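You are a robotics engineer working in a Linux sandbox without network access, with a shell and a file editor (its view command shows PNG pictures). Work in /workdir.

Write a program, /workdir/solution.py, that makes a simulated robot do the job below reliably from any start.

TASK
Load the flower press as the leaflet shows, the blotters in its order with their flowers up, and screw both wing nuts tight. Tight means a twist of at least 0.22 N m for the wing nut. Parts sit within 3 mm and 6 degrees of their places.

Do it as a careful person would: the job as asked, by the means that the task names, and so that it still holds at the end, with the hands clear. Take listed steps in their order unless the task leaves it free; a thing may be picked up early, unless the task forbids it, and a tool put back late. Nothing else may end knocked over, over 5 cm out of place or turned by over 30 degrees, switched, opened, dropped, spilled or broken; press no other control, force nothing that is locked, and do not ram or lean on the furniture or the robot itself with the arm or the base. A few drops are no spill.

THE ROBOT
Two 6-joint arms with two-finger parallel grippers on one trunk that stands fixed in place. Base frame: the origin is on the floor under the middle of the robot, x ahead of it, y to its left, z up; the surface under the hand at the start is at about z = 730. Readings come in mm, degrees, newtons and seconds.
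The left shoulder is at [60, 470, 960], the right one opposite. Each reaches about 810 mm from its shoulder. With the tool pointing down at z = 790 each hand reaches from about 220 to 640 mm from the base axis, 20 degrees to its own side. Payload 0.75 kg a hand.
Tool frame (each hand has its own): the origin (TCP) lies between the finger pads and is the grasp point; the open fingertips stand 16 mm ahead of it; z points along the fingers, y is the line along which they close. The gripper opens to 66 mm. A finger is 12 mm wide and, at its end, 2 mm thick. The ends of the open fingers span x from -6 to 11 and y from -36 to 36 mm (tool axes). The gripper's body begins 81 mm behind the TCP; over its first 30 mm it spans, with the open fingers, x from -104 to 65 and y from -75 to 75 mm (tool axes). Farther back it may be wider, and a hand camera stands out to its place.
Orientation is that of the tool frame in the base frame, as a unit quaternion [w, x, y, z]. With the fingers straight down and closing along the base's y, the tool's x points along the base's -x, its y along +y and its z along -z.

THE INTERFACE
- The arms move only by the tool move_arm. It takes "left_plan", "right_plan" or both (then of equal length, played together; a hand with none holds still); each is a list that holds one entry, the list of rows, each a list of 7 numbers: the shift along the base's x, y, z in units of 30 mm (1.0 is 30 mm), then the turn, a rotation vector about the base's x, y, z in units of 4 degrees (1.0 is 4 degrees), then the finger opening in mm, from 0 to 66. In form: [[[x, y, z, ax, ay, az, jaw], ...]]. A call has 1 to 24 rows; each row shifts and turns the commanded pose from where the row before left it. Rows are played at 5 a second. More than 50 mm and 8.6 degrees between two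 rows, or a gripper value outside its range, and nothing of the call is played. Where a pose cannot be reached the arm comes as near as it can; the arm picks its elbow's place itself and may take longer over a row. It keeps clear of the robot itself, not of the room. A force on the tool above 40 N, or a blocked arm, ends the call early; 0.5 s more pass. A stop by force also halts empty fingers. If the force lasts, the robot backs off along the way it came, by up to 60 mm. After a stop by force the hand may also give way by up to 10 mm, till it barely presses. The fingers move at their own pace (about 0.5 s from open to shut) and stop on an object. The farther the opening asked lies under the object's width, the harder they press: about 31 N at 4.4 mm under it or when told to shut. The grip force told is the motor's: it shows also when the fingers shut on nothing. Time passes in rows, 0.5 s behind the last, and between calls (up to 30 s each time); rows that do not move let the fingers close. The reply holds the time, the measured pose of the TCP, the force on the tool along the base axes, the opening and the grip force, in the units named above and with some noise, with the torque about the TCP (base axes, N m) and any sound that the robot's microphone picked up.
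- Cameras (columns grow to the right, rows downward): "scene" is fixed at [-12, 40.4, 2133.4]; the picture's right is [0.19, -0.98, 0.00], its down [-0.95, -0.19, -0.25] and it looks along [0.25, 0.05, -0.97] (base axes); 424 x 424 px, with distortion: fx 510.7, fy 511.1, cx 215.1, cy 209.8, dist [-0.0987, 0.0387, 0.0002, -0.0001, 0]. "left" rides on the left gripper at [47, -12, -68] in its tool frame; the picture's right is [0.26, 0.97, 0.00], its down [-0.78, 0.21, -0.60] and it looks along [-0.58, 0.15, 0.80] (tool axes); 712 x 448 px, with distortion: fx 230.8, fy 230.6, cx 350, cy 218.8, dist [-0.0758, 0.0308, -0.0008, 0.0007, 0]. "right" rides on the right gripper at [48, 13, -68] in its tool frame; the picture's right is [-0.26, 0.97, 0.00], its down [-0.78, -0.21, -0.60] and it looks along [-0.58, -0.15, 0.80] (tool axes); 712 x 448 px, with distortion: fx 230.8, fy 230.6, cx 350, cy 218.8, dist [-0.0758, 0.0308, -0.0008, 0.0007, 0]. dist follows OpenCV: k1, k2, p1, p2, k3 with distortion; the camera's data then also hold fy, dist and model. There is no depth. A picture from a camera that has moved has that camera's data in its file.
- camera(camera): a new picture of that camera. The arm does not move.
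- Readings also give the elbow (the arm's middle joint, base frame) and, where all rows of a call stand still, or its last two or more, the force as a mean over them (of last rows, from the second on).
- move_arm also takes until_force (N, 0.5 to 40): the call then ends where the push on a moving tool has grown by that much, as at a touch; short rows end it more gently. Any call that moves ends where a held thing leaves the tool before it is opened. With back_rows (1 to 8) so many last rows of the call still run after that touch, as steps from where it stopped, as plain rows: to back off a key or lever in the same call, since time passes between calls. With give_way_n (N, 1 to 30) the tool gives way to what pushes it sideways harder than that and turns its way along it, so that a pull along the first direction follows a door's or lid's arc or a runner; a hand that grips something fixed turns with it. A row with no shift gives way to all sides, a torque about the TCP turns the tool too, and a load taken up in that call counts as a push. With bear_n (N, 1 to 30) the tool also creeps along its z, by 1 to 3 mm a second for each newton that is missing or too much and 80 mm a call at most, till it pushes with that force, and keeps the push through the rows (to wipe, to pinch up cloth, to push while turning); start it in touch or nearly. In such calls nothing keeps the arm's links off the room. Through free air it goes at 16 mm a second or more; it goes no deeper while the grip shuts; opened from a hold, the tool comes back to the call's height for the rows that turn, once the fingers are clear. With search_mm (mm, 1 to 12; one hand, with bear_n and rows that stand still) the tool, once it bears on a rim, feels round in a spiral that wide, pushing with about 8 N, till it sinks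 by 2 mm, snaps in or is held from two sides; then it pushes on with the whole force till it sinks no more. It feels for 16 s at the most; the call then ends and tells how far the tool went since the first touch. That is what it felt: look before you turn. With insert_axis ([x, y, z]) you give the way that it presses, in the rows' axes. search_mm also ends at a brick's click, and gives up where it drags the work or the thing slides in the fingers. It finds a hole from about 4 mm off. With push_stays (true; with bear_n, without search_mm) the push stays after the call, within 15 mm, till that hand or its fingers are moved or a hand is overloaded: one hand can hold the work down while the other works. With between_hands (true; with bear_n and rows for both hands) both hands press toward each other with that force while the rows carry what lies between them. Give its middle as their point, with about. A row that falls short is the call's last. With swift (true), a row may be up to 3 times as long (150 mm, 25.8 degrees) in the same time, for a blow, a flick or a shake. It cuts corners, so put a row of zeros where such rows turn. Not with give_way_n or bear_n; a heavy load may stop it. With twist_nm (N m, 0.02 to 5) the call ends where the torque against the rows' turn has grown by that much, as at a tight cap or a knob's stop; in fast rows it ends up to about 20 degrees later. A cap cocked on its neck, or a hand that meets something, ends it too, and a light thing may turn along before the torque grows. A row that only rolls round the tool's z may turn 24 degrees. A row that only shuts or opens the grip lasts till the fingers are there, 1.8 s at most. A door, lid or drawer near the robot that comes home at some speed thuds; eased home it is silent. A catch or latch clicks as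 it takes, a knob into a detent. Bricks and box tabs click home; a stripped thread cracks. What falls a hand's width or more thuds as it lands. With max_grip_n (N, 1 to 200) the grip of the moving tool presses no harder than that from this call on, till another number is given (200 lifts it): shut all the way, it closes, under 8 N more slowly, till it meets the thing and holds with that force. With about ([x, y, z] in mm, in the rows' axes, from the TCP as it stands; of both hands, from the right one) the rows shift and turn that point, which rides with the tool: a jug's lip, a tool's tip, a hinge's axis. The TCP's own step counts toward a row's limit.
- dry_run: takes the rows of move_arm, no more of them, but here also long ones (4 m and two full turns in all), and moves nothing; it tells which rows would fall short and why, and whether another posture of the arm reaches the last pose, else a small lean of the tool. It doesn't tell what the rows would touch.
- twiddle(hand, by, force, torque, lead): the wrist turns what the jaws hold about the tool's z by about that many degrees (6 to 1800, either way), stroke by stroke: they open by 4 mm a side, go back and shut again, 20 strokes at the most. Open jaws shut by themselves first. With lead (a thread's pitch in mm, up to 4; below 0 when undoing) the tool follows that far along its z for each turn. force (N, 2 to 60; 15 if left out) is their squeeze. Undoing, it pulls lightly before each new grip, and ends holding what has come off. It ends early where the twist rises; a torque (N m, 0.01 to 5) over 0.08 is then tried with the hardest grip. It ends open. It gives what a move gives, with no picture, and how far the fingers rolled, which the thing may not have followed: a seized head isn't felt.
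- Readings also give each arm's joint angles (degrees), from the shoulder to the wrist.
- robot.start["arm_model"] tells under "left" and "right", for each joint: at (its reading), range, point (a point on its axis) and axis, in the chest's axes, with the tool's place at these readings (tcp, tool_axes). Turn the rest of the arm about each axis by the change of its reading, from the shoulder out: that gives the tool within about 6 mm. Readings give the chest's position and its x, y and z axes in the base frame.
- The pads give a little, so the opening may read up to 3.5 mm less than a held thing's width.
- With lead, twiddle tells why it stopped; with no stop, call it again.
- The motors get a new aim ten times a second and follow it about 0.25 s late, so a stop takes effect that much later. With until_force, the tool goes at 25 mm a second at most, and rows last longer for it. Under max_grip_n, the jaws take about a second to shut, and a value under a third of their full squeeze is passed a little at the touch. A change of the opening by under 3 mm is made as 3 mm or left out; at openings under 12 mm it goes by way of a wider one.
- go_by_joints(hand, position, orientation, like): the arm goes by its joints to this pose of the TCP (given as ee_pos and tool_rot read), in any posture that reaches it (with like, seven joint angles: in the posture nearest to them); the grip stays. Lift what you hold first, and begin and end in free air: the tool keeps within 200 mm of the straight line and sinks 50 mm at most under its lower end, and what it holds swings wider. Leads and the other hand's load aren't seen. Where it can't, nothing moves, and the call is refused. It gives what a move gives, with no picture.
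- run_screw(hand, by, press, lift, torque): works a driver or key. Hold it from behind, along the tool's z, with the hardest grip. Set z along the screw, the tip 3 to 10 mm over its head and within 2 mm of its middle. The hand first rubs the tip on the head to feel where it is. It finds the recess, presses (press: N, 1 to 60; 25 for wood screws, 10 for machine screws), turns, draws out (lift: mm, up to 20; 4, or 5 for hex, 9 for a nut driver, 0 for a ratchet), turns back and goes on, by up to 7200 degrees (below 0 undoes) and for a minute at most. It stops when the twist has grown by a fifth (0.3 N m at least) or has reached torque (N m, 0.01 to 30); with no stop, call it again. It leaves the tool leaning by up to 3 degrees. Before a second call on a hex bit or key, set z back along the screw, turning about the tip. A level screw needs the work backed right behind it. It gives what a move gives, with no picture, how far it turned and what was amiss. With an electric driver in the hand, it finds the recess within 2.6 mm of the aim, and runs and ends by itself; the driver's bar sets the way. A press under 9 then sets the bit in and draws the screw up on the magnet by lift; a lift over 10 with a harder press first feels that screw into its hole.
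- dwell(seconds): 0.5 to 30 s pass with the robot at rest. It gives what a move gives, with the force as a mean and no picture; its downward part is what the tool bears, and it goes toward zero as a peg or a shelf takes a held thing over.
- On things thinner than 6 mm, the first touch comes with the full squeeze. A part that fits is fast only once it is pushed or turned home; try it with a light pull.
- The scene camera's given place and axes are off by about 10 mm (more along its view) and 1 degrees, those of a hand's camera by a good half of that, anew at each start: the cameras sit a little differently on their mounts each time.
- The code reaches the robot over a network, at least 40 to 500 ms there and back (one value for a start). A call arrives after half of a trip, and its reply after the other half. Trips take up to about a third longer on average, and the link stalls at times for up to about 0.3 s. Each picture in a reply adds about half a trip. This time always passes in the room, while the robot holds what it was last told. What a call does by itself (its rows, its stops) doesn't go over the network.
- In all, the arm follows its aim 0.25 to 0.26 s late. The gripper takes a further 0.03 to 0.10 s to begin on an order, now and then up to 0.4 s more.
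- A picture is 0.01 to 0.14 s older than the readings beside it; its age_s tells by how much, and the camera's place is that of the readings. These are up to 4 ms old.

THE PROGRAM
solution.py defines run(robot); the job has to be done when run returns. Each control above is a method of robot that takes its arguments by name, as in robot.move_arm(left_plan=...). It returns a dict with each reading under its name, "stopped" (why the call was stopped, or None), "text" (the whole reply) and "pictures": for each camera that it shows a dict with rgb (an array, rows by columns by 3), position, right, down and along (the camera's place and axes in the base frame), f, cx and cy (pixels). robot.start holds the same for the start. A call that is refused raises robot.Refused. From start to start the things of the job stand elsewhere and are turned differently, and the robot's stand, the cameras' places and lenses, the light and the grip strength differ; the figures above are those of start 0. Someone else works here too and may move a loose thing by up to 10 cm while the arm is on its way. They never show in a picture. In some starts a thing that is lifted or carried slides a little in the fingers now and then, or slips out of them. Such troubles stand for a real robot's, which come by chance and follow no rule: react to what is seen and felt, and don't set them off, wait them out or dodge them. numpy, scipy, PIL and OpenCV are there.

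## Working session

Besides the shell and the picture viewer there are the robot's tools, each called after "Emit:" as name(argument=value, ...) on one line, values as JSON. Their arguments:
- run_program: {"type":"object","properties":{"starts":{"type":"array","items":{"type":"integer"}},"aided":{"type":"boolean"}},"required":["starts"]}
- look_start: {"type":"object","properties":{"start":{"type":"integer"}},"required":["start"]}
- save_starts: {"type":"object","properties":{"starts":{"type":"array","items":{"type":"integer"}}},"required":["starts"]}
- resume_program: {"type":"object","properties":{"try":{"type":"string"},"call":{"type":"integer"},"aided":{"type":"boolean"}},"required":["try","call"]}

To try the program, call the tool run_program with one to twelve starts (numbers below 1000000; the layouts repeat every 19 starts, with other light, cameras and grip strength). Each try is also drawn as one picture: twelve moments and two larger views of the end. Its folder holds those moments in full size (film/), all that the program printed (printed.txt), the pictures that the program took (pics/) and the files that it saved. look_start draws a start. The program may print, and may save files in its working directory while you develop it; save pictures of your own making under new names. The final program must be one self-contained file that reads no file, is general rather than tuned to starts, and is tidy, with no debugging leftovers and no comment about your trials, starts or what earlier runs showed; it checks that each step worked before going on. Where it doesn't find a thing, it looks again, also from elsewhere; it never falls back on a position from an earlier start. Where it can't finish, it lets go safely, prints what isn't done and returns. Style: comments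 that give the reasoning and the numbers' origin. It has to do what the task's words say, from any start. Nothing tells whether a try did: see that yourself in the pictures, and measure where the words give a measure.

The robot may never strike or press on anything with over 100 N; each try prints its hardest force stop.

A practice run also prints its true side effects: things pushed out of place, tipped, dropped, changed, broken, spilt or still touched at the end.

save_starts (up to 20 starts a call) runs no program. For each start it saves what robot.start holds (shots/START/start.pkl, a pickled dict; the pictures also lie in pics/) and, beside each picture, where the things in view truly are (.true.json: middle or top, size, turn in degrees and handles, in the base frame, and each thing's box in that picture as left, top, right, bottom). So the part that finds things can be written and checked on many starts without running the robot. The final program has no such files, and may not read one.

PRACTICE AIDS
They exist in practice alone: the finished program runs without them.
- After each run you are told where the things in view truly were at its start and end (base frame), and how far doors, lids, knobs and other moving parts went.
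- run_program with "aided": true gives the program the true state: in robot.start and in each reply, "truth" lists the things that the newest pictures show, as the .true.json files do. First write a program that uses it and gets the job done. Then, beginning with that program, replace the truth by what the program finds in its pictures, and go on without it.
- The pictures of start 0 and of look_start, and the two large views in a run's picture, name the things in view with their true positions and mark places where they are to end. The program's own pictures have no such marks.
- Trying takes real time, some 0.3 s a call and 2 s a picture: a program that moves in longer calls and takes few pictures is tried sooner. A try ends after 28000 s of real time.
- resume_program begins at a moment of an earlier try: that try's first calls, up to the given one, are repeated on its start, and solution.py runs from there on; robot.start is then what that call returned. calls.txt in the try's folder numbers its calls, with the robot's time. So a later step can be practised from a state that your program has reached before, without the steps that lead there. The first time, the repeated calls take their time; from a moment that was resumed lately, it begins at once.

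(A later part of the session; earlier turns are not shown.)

View /workdir/tmp/a.png

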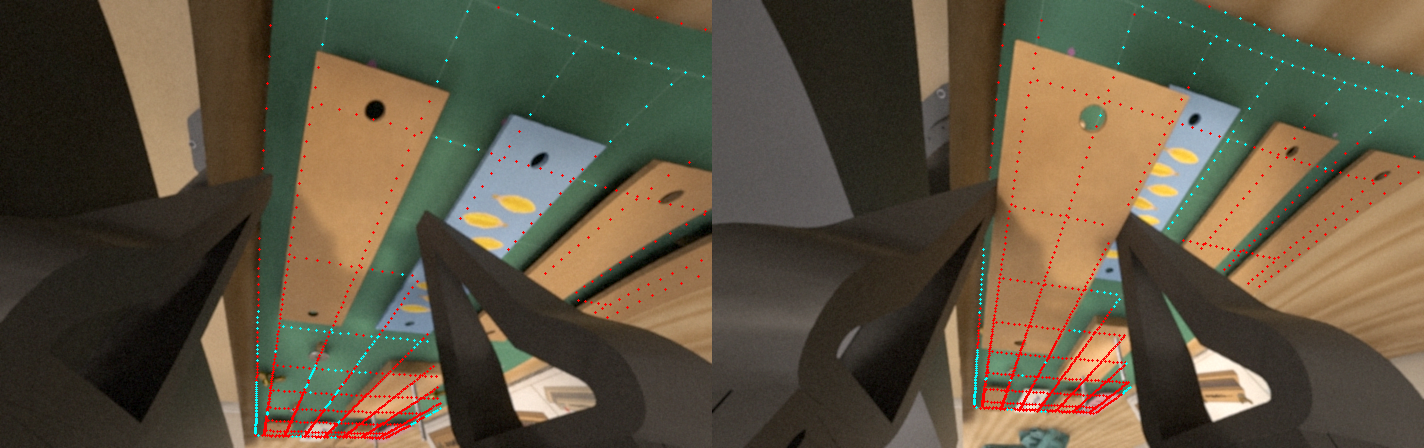

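```bash
cd /workdir; ls -la . src dev; cat build.sh; wc -l src/*.py dev/*.py
```

```text
.:
total 104
drwxr-xr-x 10 agent agent  4096 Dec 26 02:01 .
drwxr-xr-x 22 root  root   4096 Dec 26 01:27 ..
drwxr-xr-x  2 agent agent  4096 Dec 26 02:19 __pycache__
-rwxr-xr-x  1 agent agent   255 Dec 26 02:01 build.sh
drwxr-xr-x  2 agent agent  4096 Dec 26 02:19 dev
drwxr-xr-x  2 agent agent  4096 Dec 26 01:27 pics
drwxr-xr-x 16 agent agent  4096 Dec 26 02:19 runs
drwxr-xr-x 21 agent agent  4096 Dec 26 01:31 shots
-rw-r--r--  1 agent agent 54796 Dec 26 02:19 solution.py
drwxr-xr-x  2 agent agent  4096 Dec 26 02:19 src
drwxr-xr-x  3 agent agent  4096 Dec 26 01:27 start0
drwxr-xr-x  2 agent agent  4096 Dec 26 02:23 tmp

dev:
total 48
drwxr-xr-x  2 agent agent 4096 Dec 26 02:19 .
drwxr-xr-x 10 agent agent 4096 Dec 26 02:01 ..
-rw-r--r--  1 agent agent 2153 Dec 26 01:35 exp1.py
-rw-r--r--  1 agent agent 1595 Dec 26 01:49 exp2.py
-rw-r--r--  1 agent agent 1720 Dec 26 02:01 exp3.py
-rw-r--r--  1 agent agent  953 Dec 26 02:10 exp4.py
-rw-r--r--  1 agent agent  163 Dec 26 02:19 exp5.py
-rw-r--r--  1 agent agent 2713 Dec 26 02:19 harness.py
-rw-r--r--  1 agent agent 1655 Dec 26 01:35 kin.py
-rw-r--r--  1 agent agent 3604 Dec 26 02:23 lib.py
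-rw-r--r--  1 agent agent 1074 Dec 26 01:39 plot.py
-rw-r--r--  1 agent agent 4050 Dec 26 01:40 trk0.py

src:
total 76
drwxr-xr-x  2 agent agent  4096 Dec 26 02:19 .
drwxr-xr-x 10 agent agent  4096 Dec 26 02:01 ..
-rw-r--r--  1 agent agent  2529 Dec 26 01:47 10_geom.py
-rw-r--r--  1 agent agent 12078 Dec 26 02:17 20_vision.py
-rw-r--r--  1 agent agent  4108 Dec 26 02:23 25_mat.py
-rw-r--r--  1 agent agent  3232 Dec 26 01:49 30_chain.py
-rw-r--r--  1 agent agent  4787 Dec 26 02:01 35_calib.py
-rw-r--r--  1 agent agent 10717 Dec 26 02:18 40_arm.py
-rw-r--r--  1 agent agent  5457 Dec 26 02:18 50_parts.py
-rw-r--r--  1 agent agent  9111 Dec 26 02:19 70_job.py
#!/bin/bash
# build.sh [dev files...] : solution.py = src + (harness + dev files)
cd /workdir
if [ $# -eq 0 ]; then cat src/*.py > solution.py; else cat src/*.py dev/harness.py "$@" > solution.py; fi
python3 -m py_compile solution.py && wc -l solution.py
   98 src/10_geom.py
  250 src/20_vision.py
   88 src/25_mat.py
   59 src/30_chain.py
   97 src/35_calib.py
  217 src/40_arm.py
  120 src/50_parts.py
  196 src/70_job.py
   37 dev/exp1.py
   32 dev/exp2.py
   26 dev/exp3.py
   19 dev/exp4.py
    3 dev/exp5.py
   55 dev/harness.py
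   38 dev/kin.py
   65 dev/lib.py
   17 dev/plot.py
   74 dev/trk0.py
 1491 total
```

```bash
cd /workdir; cat src/10_geom.py src/20_vision.py
```

```text
import cv2
import numpy as np

HANDS = ("left", "right")
EX, EY, EZ = np.eye(3)
DOWN = np.diag([-1.0, 1.0, -1.0])  # fingers straight down, closing along the base's y


# ---------------------------------------------------------------- geometry (mm and degrees)

def rot(vec):
    """Rotation matrix of a rotation vector."""
    return cv2.Rodrigues(np.radians(np.asarray(vec, float)))[0]


def rotvec(R):
    """Rotation vector of a matrix; OpenCV rounds tiny turns to zero, so those go by the sine."""
    sine = np.array([R[2, 1] - R[1, 2], R[0, 2] - R[2, 0], R[1, 0] - R[0, 1]]) / 2
    if np.trace(R[:3, :3]) > 2.9999:
        return np.degrees(sine)
    return np.degrees(cv2.Rodrigues(np.ascontiguousarray(R[:3, :3]))[0].ravel())


def pose(R=np.eye(3), p=(0, 0, 0)):
    T = np.eye(4)
    T[:3, :3], T[:3, 3] = R, p
    return T


def inv(T):
    return pose(T[:3, :3].T, -T[:3, :3].T @ T[:3, 3])


def apply(T, points):
    return np.asarray(points, float) @ T[:3, :3].T + T[:3, 3]


def moved(T, step):
    """T shifted by step[:3] and turned about its own origin by step[3:], in the outer axes."""
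    return pose(rot(step[3:]) @ T[:3, :3], T[:3, 3] + step[:3])


def shifted(T, shift):
    return pose(T[:3, :3], T[:3, 3] + shift)


def gap(T, origin):
    """The step that takes origin to T: moved(origin, gap(T, origin)) is T."""
    return np.r_[T[:3, 3] - origin[:3, 3], rotvec(T[:3, :3] @ origin[:3, :3].T)]


def unit(v):
    return v / (np.linalg.norm(v, axis=-1, keepdims=True) + 1e-12)


def norm(v):
    return float(np.linalg.norm(v))


def wrap(angle, period=360.0):
    return (angle + period / 2) % period - period / 2


def heading(v):
    return float(np.degrees(np.arctan2(v[1], v[0])))


def angle_between(a, b):
    return float(np.degrees(np.arccos(np.clip(unit(a) @ unit(b), -1, 1))))


def nearest_rotation(M):
    u, _, vt = np.linalg.svd(np.asarray(M, float))
    return u @ vt


def from_quaternion(q):
    w, v = q[0], np.array(q[1:], float)
    return rot(unit(v) * 2 * np.degrees(np.arctan2(norm(v), w)))


def spread(shift, turn):
    """Covariance of a pose from the deviations of its shift and its turn."""
    return np.diag(np.r_[np.broadcast_to(shift, 3), np.broadcast_to(turn, 3)].astype(float) ** 2)


def lever(arm):
    """How a step of a pose shows as a step of a point that rides on it, arm away."""
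    x, y, z = np.radians(arm)
    A = np.eye(6)
    A[:3, 3:] = [[0, z, -y], [-z, 0, x], [y, -x, 0]]
    return A


def both_axes(R):
    return np.kron(np.eye(2), R[:3, :3])


# ---------------------------------------------------------------- pictures and edge fitting

def balanced(rgb):
    """The picture without its colour cast: scaled so that the mat has red 0.65 and blue 0.73 of its green."""
    c = rgb[::4, ::4].reshape(-1, 3)
    mat = c[(c[:, 1] > 1.25 * c[:, 0] + 3) & (c[:, 1] > 1.1 * c[:, 2])]
    if len(mat) < 500:
        return rgb
    return rgb * np.float32([0.65, 1, 0.73] / np.median(mat / mat[:, 1:2], 0))


def greenness(c):
    """About 0.25 on the mat in any light, 0.05 or less on everything that lies on it."""
    return (c[..., 1] - np.maximum(c[..., 0], c[..., 2])) / (c[..., 1] + 10)


def is_green(c):
    return greenness(c) > 0.15


def is_solid(c):
    return (greenness(c) < 0.10) & (c.max(-1) > 60)


def is_dark(c):
    return (c.max(-1) < 105) & (np.ptp(c, axis=-1) < 0.3 * c.max(-1) + 4)


def is_brass(c):
    """Brass has next to no blue; wood and card have 0.4 to 0.5 of their red."""
    return (c[..., 2] < 0.3 * c[..., 0]) & (c[..., 1] > 0.55 * c[..., 0]) & (c[..., 1] < 1.15 * c[..., 0])


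# For each kind of edge: whether the colours just inside and just outside of it fit.
EDGE_TESTS = {
    "solid": lambda a, b: is_solid(a) & is_green(b),
    "mat": lambda a, b: is_green(a) & is_solid(b),
    "finger": lambda a, b: is_dark(a) & (b.max(-1) > a.max(-1) + 25),
    "hole": lambda a, b: a.sum(-1) < 0.75 * b.sum(-1),
    "any": lambda a, b: is_solid(a),
}


class View:
    """A picture, with the pose T of its camera and that pose's covariance."""

    def __init__(self, picture):
        self.rgb = balanced(np.asarray(picture["rgb"], np.float32))
        self.smooth = cv2.GaussianBlur(self.rgb, (0, 0), 0.7)
        axes = np.c_[picture["right"], picture["down"], picture["along"]]
        self.T = pose(nearest_rotation(axes), picture["position"])
        self.cov = spread(10, 4)
        self.focal = np.array([picture["f"], picture.get("fy", picture["f"])])
        self.centre = np.array([picture["cx"], picture["cy"]])
        self.dist = np.array(picture.get("dist", np.zeros(5)), float)
        self.size = np.array(self.rgb.shape[1::-1])
        self.screens = []  # what blocks the view: (its body or None, inward normals of its cone of sight)

    @property
    def eye(self):
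        return self.T[:3, 3]

    def add_screen(self, corners, owner=None):
        """Note a convex thing, given by its corners, as hiding what lies behind it."""
        rays = unit((corners - self.eye) @ self.T[:3, :3])
        normals = np.array([unit(np.cross(a, b)) for a in rays for b in rays if a @ b < 1 - 1e-9])
        self.screens.append((owner, normals[(normals @ rays.T).min(1) > -1e-9]))

    def shows(self, points, owner=None):
        """Which points lie in the picture and at least a degree clear of what blocks the view."""
        free = self.inside(self.project(points), 3)
        rays = unit((points - self.eye) @ self.T[:3, :3])
        for body, normals in self.screens:
            if body is None or body is not owner:
                free &= (rays @ normals.T).min(-1) < -0.017
        return free

    def project(self, points, T=None):
        """Pixels of points; those behind the camera land far outside the picture."""
        T = self.T if T is None else T
        local = (points - T[:3, 3]) @ T[:3, :3]
        xy = local[..., :2] / np.maximum(local[..., 2:], 1e-3)
        xy = np.where(local[..., 2:] > 1, np.clip(xy, -5, 5), 5)
        x, y = xy[..., 0], xy[..., 1]
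        k1, k2, p1, p2, k3 = self.dist
        r2 = x * x + y * y
        radial = 1 + r2 * (k1 + r2 * (k2 + r2 * k3))
        u = x * radial + 2 * p1 * x * y + p2 * (r2 + 2 * x * x)
        v = y * radial + 2 * p2 * x * y + p1 * (r2 + 2 * y * y)
        return np.stack([u, v], -1) * self.focal + self.centre

    def rays(self, pixels):
        K = np.array([[self.focal[0], 0, self.centre[0]], [0, self.focal[1], self.centre[1]], [0, 0, 1]])
        xy = cv2.undistortPointsIter(np.array(pixels, float).reshape(-1, 1, 2), K, self.dist, None, None,
                                     (cv2.TERM_CRITERIA_COUNT, 30, 0))[:, 0]
        return unit(np.c_[xy, np.ones(len(xy))] @ self.T[:3, :3].T)

    def inside(self, pixels, margin=2):
        return ((pixels >= margin) & (pixels <= self.size - 1 - margin)).all(-1)

    def sample(self, pixels, image=None):
        """Interpolated values at an array of pixels of any shape."""
        image = self.smooth if image is None else image
        flat = np.asarray(pixels, np.float32).reshape(-1, 2)
        rows = np.zeros((len(flat) // 1024 + 1, 1024, 2), np.float32)  # remap wants a map under 32k a side
        rows.reshape(-1, 2)[:len(flat)] = np.clip(flat, -10, 5000)
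        values = cv2.remap(image, rows, None, cv2.INTER_LINEAR, borderMode=cv2.BORDER_REPLICATE)
        return values.reshape(-1, *image.shape[2:])[:len(flat)].reshape(pixels.shape[:-1] + image.shape[2:])

    def find_edges(self, kind, pixels, normals, reach):
        """Search along each normal for an edge of this kind: (offset in pixels, found)."""
        t = np.arange(-reach - 3, reach + 3.1, 0.5)
        line = pixels[:, None] + normals[:, None] * t[None, :, None]
        if kind == "line":
            # The grid is faint, so average along it; a line is a ridge in the red, on green.
            along = (normals[:, ::-1] * [1, -1])[:, None]
            colours = np.mean([self.sample(line + along * k) for k in (-3, -1.5, 0, 1.5, 3)], 0)
            level = colours[..., 0] + colours[..., 1] + colours[..., 2]
            sides = level[:, 1:-11], level[:, 11:-1]
            strength = level[:, 6:-6] - (sides[0] + sides[1]) / 2
            fits = is_green(colours[:, :-12]) & is_green(colours[:, 12:])
            fits &= level[:, 6:-6] - np.maximum(*sides) > 0.012 * level[:, 6:-6] + 2
        else:
            colours = self.sample(line)
            strength = np.linalg.norm(colours[:, 7:-5] - colours[:, 5:-7], axis=2)
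            fits = EDGE_TESTS[kind](colours[:, :-12], colours[:, 12:]) & (strength > 5)
        t = t[6:-6]
        peak = np.zeros_like(fits)
        peak[:, 1:-1] = (strength[:, 1:-1] >= strength[:, :-2]) & (strength[:, 1:-1] >= strength[:, 2:])
        score = np.where(fits & peak, strength, 0) * np.exp(-0.5 * (t / reach) ** 2)
        best, rows = np.clip(score.argmax(1), 1, len(t) - 2), np.arange(len(pixels))
        before, at, after = (strength[rows, best + k] for k in (-1, 0, 1))
        fraction = np.clip((before - after) / np.minimum(2 * (before - 2 * at + after), -1e-6), -1, 1)
        offset = t[best] + fraction / 2
        return offset, (score[rows, best] > 0) & self.inside(pixels + normals * offset[:, None], 3)


def segment(kind, start, end, outward, step):
    """Samples of a straight edge: (kind, points, tangents, outward directions)."""
    start, end = np.array(start, float), np.array(end, float)
    count = max(2, int(norm(end - start) / step))
    points = start + (np.arange(count)[:, None] + 0.5) / count * (end - start)
    return kind, points, np.tile(unit(end - start), (count, 1)), np.tile(np.array(outward, float), (count, 1))


def box_corners(half, low, high):
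    return np.array([[x, y, z] for x in (-half[0], half[0]) for y in (-half[1], half[1]) for z in (low, high)])


def ring(count):
    angles = (np.arange(count) + 0.5) * 2 * np.pi / count
    return np.c_[np.cos(angles), np.sin(angles), np.zeros(count)]


def circle(kind, centre, radius, count):
    radial = ring(count)
    return kind, np.array(centre, float) + radius * radial, np.cross(EZ, radial), radial


def box_outline(kind, half, low, high, eye, step):
    """Silhouette of an upright box seen from above: the lower edge of a side that shows, else the upper."""
    edges = []
    for axis in (0, 1):
        for side in (-1, 1):
            outward, along = side * np.eye(3)[axis], np.eye(3)[1 - axis] * (half[1 - axis] - 2)
            middle = outward * half[axis] + EZ * (low if eye[axis] * side > half[axis] else high)
            edges.append(segment(kind, middle - along, middle + along, outward, step))
    return edges


class Body:
    """A rigid thing with a pose T, that pose's covariance, and edges(eye) in its own frame."""

    def __init__(self, T, cov):
        self.T, self.cov = T, cov
        self.seen = self.expected = 0  # edge samples that the last fit matched, and had in view

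    @property
    def place(self):
        return self.T[:3, 3]

    @property
    def share(self):
        return self.seen / max(self.expected, 1)

    def edges(self, eye):
        raise NotImplementedError


def match_edges(view, body, reach):
    """Pair the body's edge samples with edges in the picture: (points, pixels, normals), samples in view."""
    edges = body.edges(apply(inv(body.T), view.eye))
    eye, matches, in_view = inv(body.T) @ view.T, [], 0
    for kind in sorted({edge[0] for edge in edges}):
        points, tangents, outward = (np.vstack([e[k] for e in edges if e[0] == kind]) for k in (1, 2, 3))
        pixels = view.project(points, eye)
        normals = unit(view.project(points + 0.1 * tangents, eye) - pixels)[:, ::-1] * [1, -1]
        normals *= np.sign(((view.project(points + 0.1 * outward, eye) - pixels) * normals).sum(1))[:, None]
        keep = view.shows(apply(body.T, points), body)
        if keep.any():
            points, pixels, normals = points[keep], pixels[keep], normals[keep]
            offset, found = view.find_edges(kind, pixels, normals, reach)
            matches.append((points[found], (pixels + normals * offset[:, None])[found], normals[found]))
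            in_view += keep.sum()
    if not matches:
        return (np.zeros((0, 3)), np.zeros((0, 2)), np.zeros((0, 2))), 0
    return tuple(np.vstack([m[k] for m in matches]) for k in range(3)), in_view


def fit(views, bodies, reaches):
    """Adjust the poses of views and bodies to the edges in the pictures, searching ever closer.

    The poses and covariances at the call are the priors. Covariances are left as they are;
    the information matrix of the result is returned, views first.
    """
    items = list(views) + list(bodies)
    priors = [item.T.copy() for item in items]
    prior_weight = np.zeros((6 * len(items),) * 2)
    for k, item in enumerate(items):
        prior_weight[6 * k:6 * k + 6, 6 * k:6 * k + 6] = np.linalg.inv(item.cov)
    for reach in reaches:
        pairs = [(i, len(views) + j, *match_edges(view, body, reach))
                 for i, view in enumerate(views) for j, body in enumerate(bodies)]
        for _ in range(3):
            H = prior_weight.copy()
            slope = prior_weight @ np.concatenate([gap(item.T, prior) for item, prior in zip(items, priors)])
            for body in bodies:
                body.seen = body.expected = 0
            for i, j, (points, pixels, normals), in_view in pairs:
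                view, body = items[i], items[j]
                body.expected += in_view
                if not len(points):
                    continue
                world = apply(body.T, points)
                probes = world + 0.01 * np.r_[np.zeros((1, 3)), np.eye(3)][:, None]
                errors = ((view.project(probes) - pixels) * normals).sum(-1)
                error, gradient = errors[0], (errors[1:] - errors[0]).T / 0.01
                jacobian = np.hstack([-gradient, -np.radians(np.cross(world - view.eye, gradient)),
                                      gradient, np.radians(np.cross(world - body.T[:3, 3], gradient))])
                # Edges are found to 0.2 px, but neighbours err alike: count each as 0.6 px.
                weight = 1 / (1 + (error / max(0.7, reach / 4)) ** 2) ** 2 / max(0.6, reach / 6) ** 2
                index = np.r_[6 * i:6 * i + 6, 6 * j:6 * j + 6]
                H[np.ix_(index, index)] += jacobian.T @ (weight[:, None] * jacobian)
                slope[index] += jacobian.T @ (weight * error)
                body.seen += int((abs(error) < 1).sum())
            for item, step in zip(items, -np.linalg.solve(H, slope).reshape(-1, 6)):
                item.T = moved(item.T, step)
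    return H
```

```bash
cd /workdir; cat src/25_mat.py src/30_chain.py src/35_calib.py
```

```text
# ---------------------------------------------------------------- the mat
# Everything from here on is reckoned in the mat's frame: origin in the middle of its top, x across
# it away from the robot, y along it. Its printed grid tells a hand camera's pose to about 0.3 mm,
# where the arm's own readings are off by several millimetres and degrees.

TABLE_Z = 730.0
MAT_HALF = np.array([170.0, 410.0])
MAT_THICK = 9.0
FIXED = spread(1e-3, 1e-3)


class MatRim(Body):
    def edges(self, eye):
        return box_outline("mat", MAT_HALF, -MAT_THICK, 0, eye, 10)


class MatGrid(Body):
    """Lines every 50 mm; across the mat only every other one, and the last, prints clearly."""

    def edges(self, eye):
        return ([segment("line", [x, -400, 0], [x, 400, 0], EX, 8) for x in range(-150, 151, 50)]
                + [segment("line", [-150, y, 0], [150, y, 0], EY, 8) for y in (-400, *range(-350, 351, 100), 400)])


RIM, GRID = MatRim(np.eye(4), FIXED), MatGrid(np.eye(4), FIXED)


def level_grid(half, step, height):
    """Points of a level grid about the origin: rows along x, columns along y."""
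    x, y = (np.arange(-h, h + step / 2, step) for h in half)
    return np.stack(np.broadcast_arrays(x[:, None], y[None, :], float(height)), -1)


def find_mat(view):
    """The mat's pose in the base frame from the fixed camera: the greenest rectangle of its size."""
    step, best = 5, (0.0, None)
    for yaw in range(-30, 31, 2):
        frame = pose(rot(EZ * yaw), [450, 0, TABLE_Z + MAT_THICK])
        points = apply(frame, level_grid((500, 800), step, 0))
        pixels = view.project(points)
        colours = view.sample(pixels)
        # The dark arms may hide a part of it, so they count neither way.
        votes = (is_green(colours) - 0.3 * (is_solid(colours) & ~is_dark(colours))) * view.inside(pixels)
        score = cv2.blur(votes, tuple(int(2 * h / step) for h in MAT_HALF[::-1]), borderType=cv2.BORDER_CONSTANT)
        if score.max() > best[0]:
            best = score.max(), pose(frame[:3, :3], points[np.unravel_index(score.argmax(), score.shape)])
    return best[1]


def aim_at_rim(view, span):
    """Turn a view, by up to span degrees about each axis, to where green ends along the mat's rim."""
    edges = RIM.edges(view.eye)
    points, outward = (np.vstack([edge[k] for edge in edges])[::2] for k in (1, 3))
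    probes = np.stack([points - 9 * outward, points + 12 * outward])
    votes = is_green(view.smooth).astype(np.float32) - (is_solid(view.smooth) & ~is_dark(view.smooth))
    votes = cv2.GaussianBlur(votes, (0, 0), 2.5)

    def score(T):
        pixels = view.project(probes, T)
        within, beyond = view.sample(pixels, votes) * view.inside(pixels)
        return (np.maximum(within, 0) * np.maximum(-beyond, 0)).sum()

    angles = np.arange(-span, span + 0.1, 1.5)
    view.T = max((moved(view.T, np.array([0, 0, 0, a, b, c])) for a in angles for b in angles for c in angles),
                 key=score)


def lock_on_mat(view):
    """Fit a view to the mat. Returns the information that the picture adds, or None if it doesn't fit."""
    prior, prior_weight = view.T, np.linalg.inv(view.cov)
    variances = np.diag(view.cov)
    doubt = np.sqrt(variances[3:].max() + np.degrees(1 / view.eye[2]) ** 2 * variances[:2].max())  # degrees
    if doubt > 0.8:  # too unsure to tell one grid line from the next (they are 6 to 20 degrees apart)
        aim_at_rim(view, min(3 * doubt, 10.5))
        fit([view], [RIM], (14, 10, 6, 4))
    information = fit([view], [GRID, RIM], (7, 4, 2.5))[:6, :6]
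    surprise = gap(view.T, prior)
    samples = np.vstack([edge[1] for edge in GRID.edges(view.eye)])
    samples = samples[view.shows(samples)]
    bare = is_green(view.sample(view.project(samples))).sum()  # a false lock finds a fifth of these
    view.dbg=(GRID.seen,bare,round(surprise @ prior_weight @ surprise),surprise,'%.2f'%doubt) #DEV
    if GRID.seen < max(15, 0.4 * bare) or surprise @ prior_weight @ surprise > 150:
        view.T = prior
        return None
    view.cov = np.linalg.inv(information)
    return information - prior_weight


# ---------------------------------------------------------------- one arm's geometry

def turn_between(axis, u, v):
    """The turn about axis that takes u towards v."""
    return float(np.degrees(np.arctan2(axis @ np.cross(u, v), u @ v - (axis @ u) * (axis @ v))))


class Chain:
    """Kinematics from arm_model: base turn, shoulder, elbow and a wrist whose three axes meet."""

    def __init__(self, start, hand):
        model = start["arm_model"][hand]
        self.used = [k for k, axis in enumerate(model["axis"]) if norm(axis) > 0.5]
        chest = pose(nearest_rotation(np.transpose(start["chest axes"])), start["chest position"])
        self.home = np.array(model["at"], float)[self.used]
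        self.limits = np.array(model["range"], float)[self.used]
        self.points = apply(chest, np.array(model["point"])[self.used])
        self.axes = unit(np.array(model["axis"])[self.used] @ chest[:3, :3].T)
        self.tool = chest @ pose(nearest_rotation(np.transpose(model["tool_axes"])), model["tcp"])
        self.shoulder, elbow, wrist = self.points[[1, 2, 4]]
        self.upper, self.fore = elbow - self.shoulder, wrist - elbow
        self.wrist_in_tool = apply(inv(self.tool), wrist)

    def forward(self, q):
        """The tool's pose, and its step for a degree of each joint."""
        T, axes, points = np.eye(4), [], []
        for axis, point, angle in zip(self.axes, self.points, q - self.home):
            axes.append(T[:3, :3] @ axis)
            points.append(apply(T, point))
            R = rot(axis * angle)
            T = T @ pose(R, point - R @ point)
        T = T @ self.tool
        return T, np.vstack([np.radians(np.cross(axes, T[:3, 3] - np.array(points))).T, np.transpose(axes)])

    def stretch(self, T):
        """How far the wrist is from the shoulder."""
        return norm(apply(T, self.wrist_in_tool) - self.shoulder)

    def inverse(self, T):
        """Joint angles for a pose, elbow up and wrist bent down; beyond reach the arm is straight."""
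        a, wrist = self.axes, apply(T, self.wrist_in_tool) - self.shoulder
        upper, fore = norm(self.upper), norm(self.fore)
        bend = np.degrees(np.arccos(np.clip((wrist @ wrist - upper ** 2 - fore ** 2) / (2 * upper * fore), -1, 1)))
        bend_now = turn_between(a[2], self.upper, self.fore)
        d2 = np.sign(bend_now) * bend - bend_now
        d0 = turn_between(a[0], self.upper + self.fore, wrist)
        d1 = turn_between(a[1], self.upper + rot(a[2] * d2) @ self.fore, rot(-a[0] * d0) @ wrist)
        rest = (rot(a[0] * d0) @ rot(a[1] * d1) @ rot(a[2] * d2)).T @ T[:3, :3] @ self.tool[:3, :3].T
        pitch_now = turn_between(a[4], a[3], a[5])
        d4 = np.sign(pitch_now) * angle_between(a[3], rest @ a[5]) - pitch_now
        d3 = turn_between(a[3], rot(a[4] * d4) @ a[5], rest @ a[5])
        d5 = turn_between(a[5], a[4], (rot(a[3] * d3) @ rot(a[4] * d4)).T @ rest @ a[4])
        q = wrap(self.home + [d0, d1, d2, d3, d4, d5])
        if bend > 5:  # the model's figures are rounded, so its axes meet only to 0.1 mm
            reached, jacobian = self.forward(q)
            q = q + np.linalg.solve(jacobian.T @ jacobian + 1e-3 * np.eye(6), jacobian.T @ gap(T, reached))
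        return q


# ---------------------------------------------------------------- where a hand truly is

# The fingers as their camera sees them, in the tool's frame (measured in its pictures): the end is
# a 9.7 mm edge, and from there the finger widens and thickens towards the gripper's body.
TIP_Z = 15.0
TIP_X = (-1.7, 7.9)
TIP_THICK = 1.95


def finger_outline(side, opening, length):
    """A finger's silhouette as four corners: back along the inner face, the end's two, back along the outside."""
    inner = np.array([TIP_X[0], side * opening / 2, TIP_Z])
    outer = np.array([TIP_X[1], side * (opening / 2 + TIP_THICK), TIP_Z])
    return np.array([inner + length * np.array([-0.352, side * 0.099, -1]), inner, outer,
                     outer + length * np.array([0.205, side * 0.446, -1])])


class Fingers(Body):
    """The two fingers; their frame is the tool's."""

    def __init__(self, opening, cov):
        super().__init__(np.eye(4), cov)
        self.opening = opening

    def edges(self, eye):
        edges = []
        for side in (-1, 1):
            near, far = finger_outline(side, self.opening, 3), finger_outline(side, self.opening, 32)
            end = far[1] + np.outer([0.25, 0.75], EX) * (TIP_X[1] - TIP_X[0])
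            edges += [segment("finger", near[0], far[0], -side * EY, 1.5),
                      segment("finger", near[3], far[3], [0.5, side * 0.5, 0.3], 1.5),
                      segment("finger", end[0], end[1], -side * EY, 0.8)]
        return edges


MOUNT_DOUBT = spread(6, 0.6)  # how differently a hand camera sits on its mount
UNMODELLED = spread(0.35, 0.1)  # what a calibration leaves over: bending, and the readings' rounding


def measure_mount(pictures, opening, nominal):
    """The camera's pose in the tool's frame, and its covariance, from where the fingers show."""
    views = [View(picture) for picture in pictures]
    for view in views:
        view.T, view.cov = nominal, FIXED
    to_tool, to_camera = lever(-nominal[:3, 3]), lever(nominal[:3, 3])
    fingers = Fingers(opening, to_tool @ MOUNT_DOUBT @ to_tool.T)
    cov = len(views) * np.linalg.inv(fit(views, [fingers], (30, 20, 14, 10, 6, 4, 3))[-6:, -6:])
    cov = cov + spread(0.3, 0.3)  # the outline above is no more exact than that
    return inv(fingers.T) @ nominal, to_camera @ cov @ to_camera.T


class Calibration:
    """The true pose of a hand as  base @ forward(readings + offsets),  and of its camera as  tool @ mount.

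    The 18 unknowns are fitted to all pictures that locked on the mat; the mount also to the fingers.
    """

    def __init__(self, chain, base, mount, mount_cov):
        self.chain = chain
        self.offsets, self.base, self.mount = np.zeros(6), base, mount
        self.first = base, mount
        self.prior_weight = np.zeros((18, 18))
        self.prior_weight[:6, :6] = np.diag(1 / np.array([2, 2, 2, 4, 3, 3]) ** 2)  # "2 to 6 degrees" in all
        # The fixed camera is off by 10 mm and a degree, which makes some 25 mm on the table.
        self.prior_weight[6:12, 6:12] = np.linalg.inv(spread([30, 30, 6], [0.5, 0.5, 2]))
        self.prior_weight[12:, 12:] = np.linalg.inv(mount_cov)
        self.cov = np.linalg.inv(self.prior_weight)
        self.sightings = []

    def camera(self, q):
        """The camera's pose at these readings, and its step for a step of each unknown."""
        tool, jacobian = self.chain.forward(q + self.offsets)
        tool = self.base @ tool
        T = tool @ self.mount
        return T, np.hstack([lever(T[:3, 3] - tool[:3, 3]) @ both_axes(self.base) @ jacobian,
                             lever(T[:3, 3] - self.base[:3, 3]), both_axes(tool)])

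    def add(self, q, T, information):
        """Take in a camera pose that a picture gave, and fit again."""
        weight = information @ np.linalg.inv(np.eye(6) + UNMODELLED @ information)
        self.sightings.append((q, T, weight))
        for _ in range(4 if len(self.sightings) < 6 else 1):
            H = self.prior_weight.copy()
            slope = H @ np.r_[self.offsets, gap(self.base, self.first[0]), gap(self.mount, self.first[1])]
            for readings, seen, weight in self.sightings[:10] + self.sightings[10:][-70:]:
                predicted, jacobian = self.camera(readings)
                error = gap(predicted, seen)
                if len(self.sightings) >= 6:  # enough of them to outvote a bad one
                    weight = weight / (1 + error @ weight @ error / 20)
                H += jacobian.T @ weight @ jacobian
                slope += jacobian.T @ weight @ error
            step = -np.linalg.solve(H, slope)
            self.offsets = self.offsets + step[:6]
            self.base, self.mount = moved(self.base, step[6:12]), moved(self.mount, step[12:])
        self.cov = np.linalg.inv(H)
```

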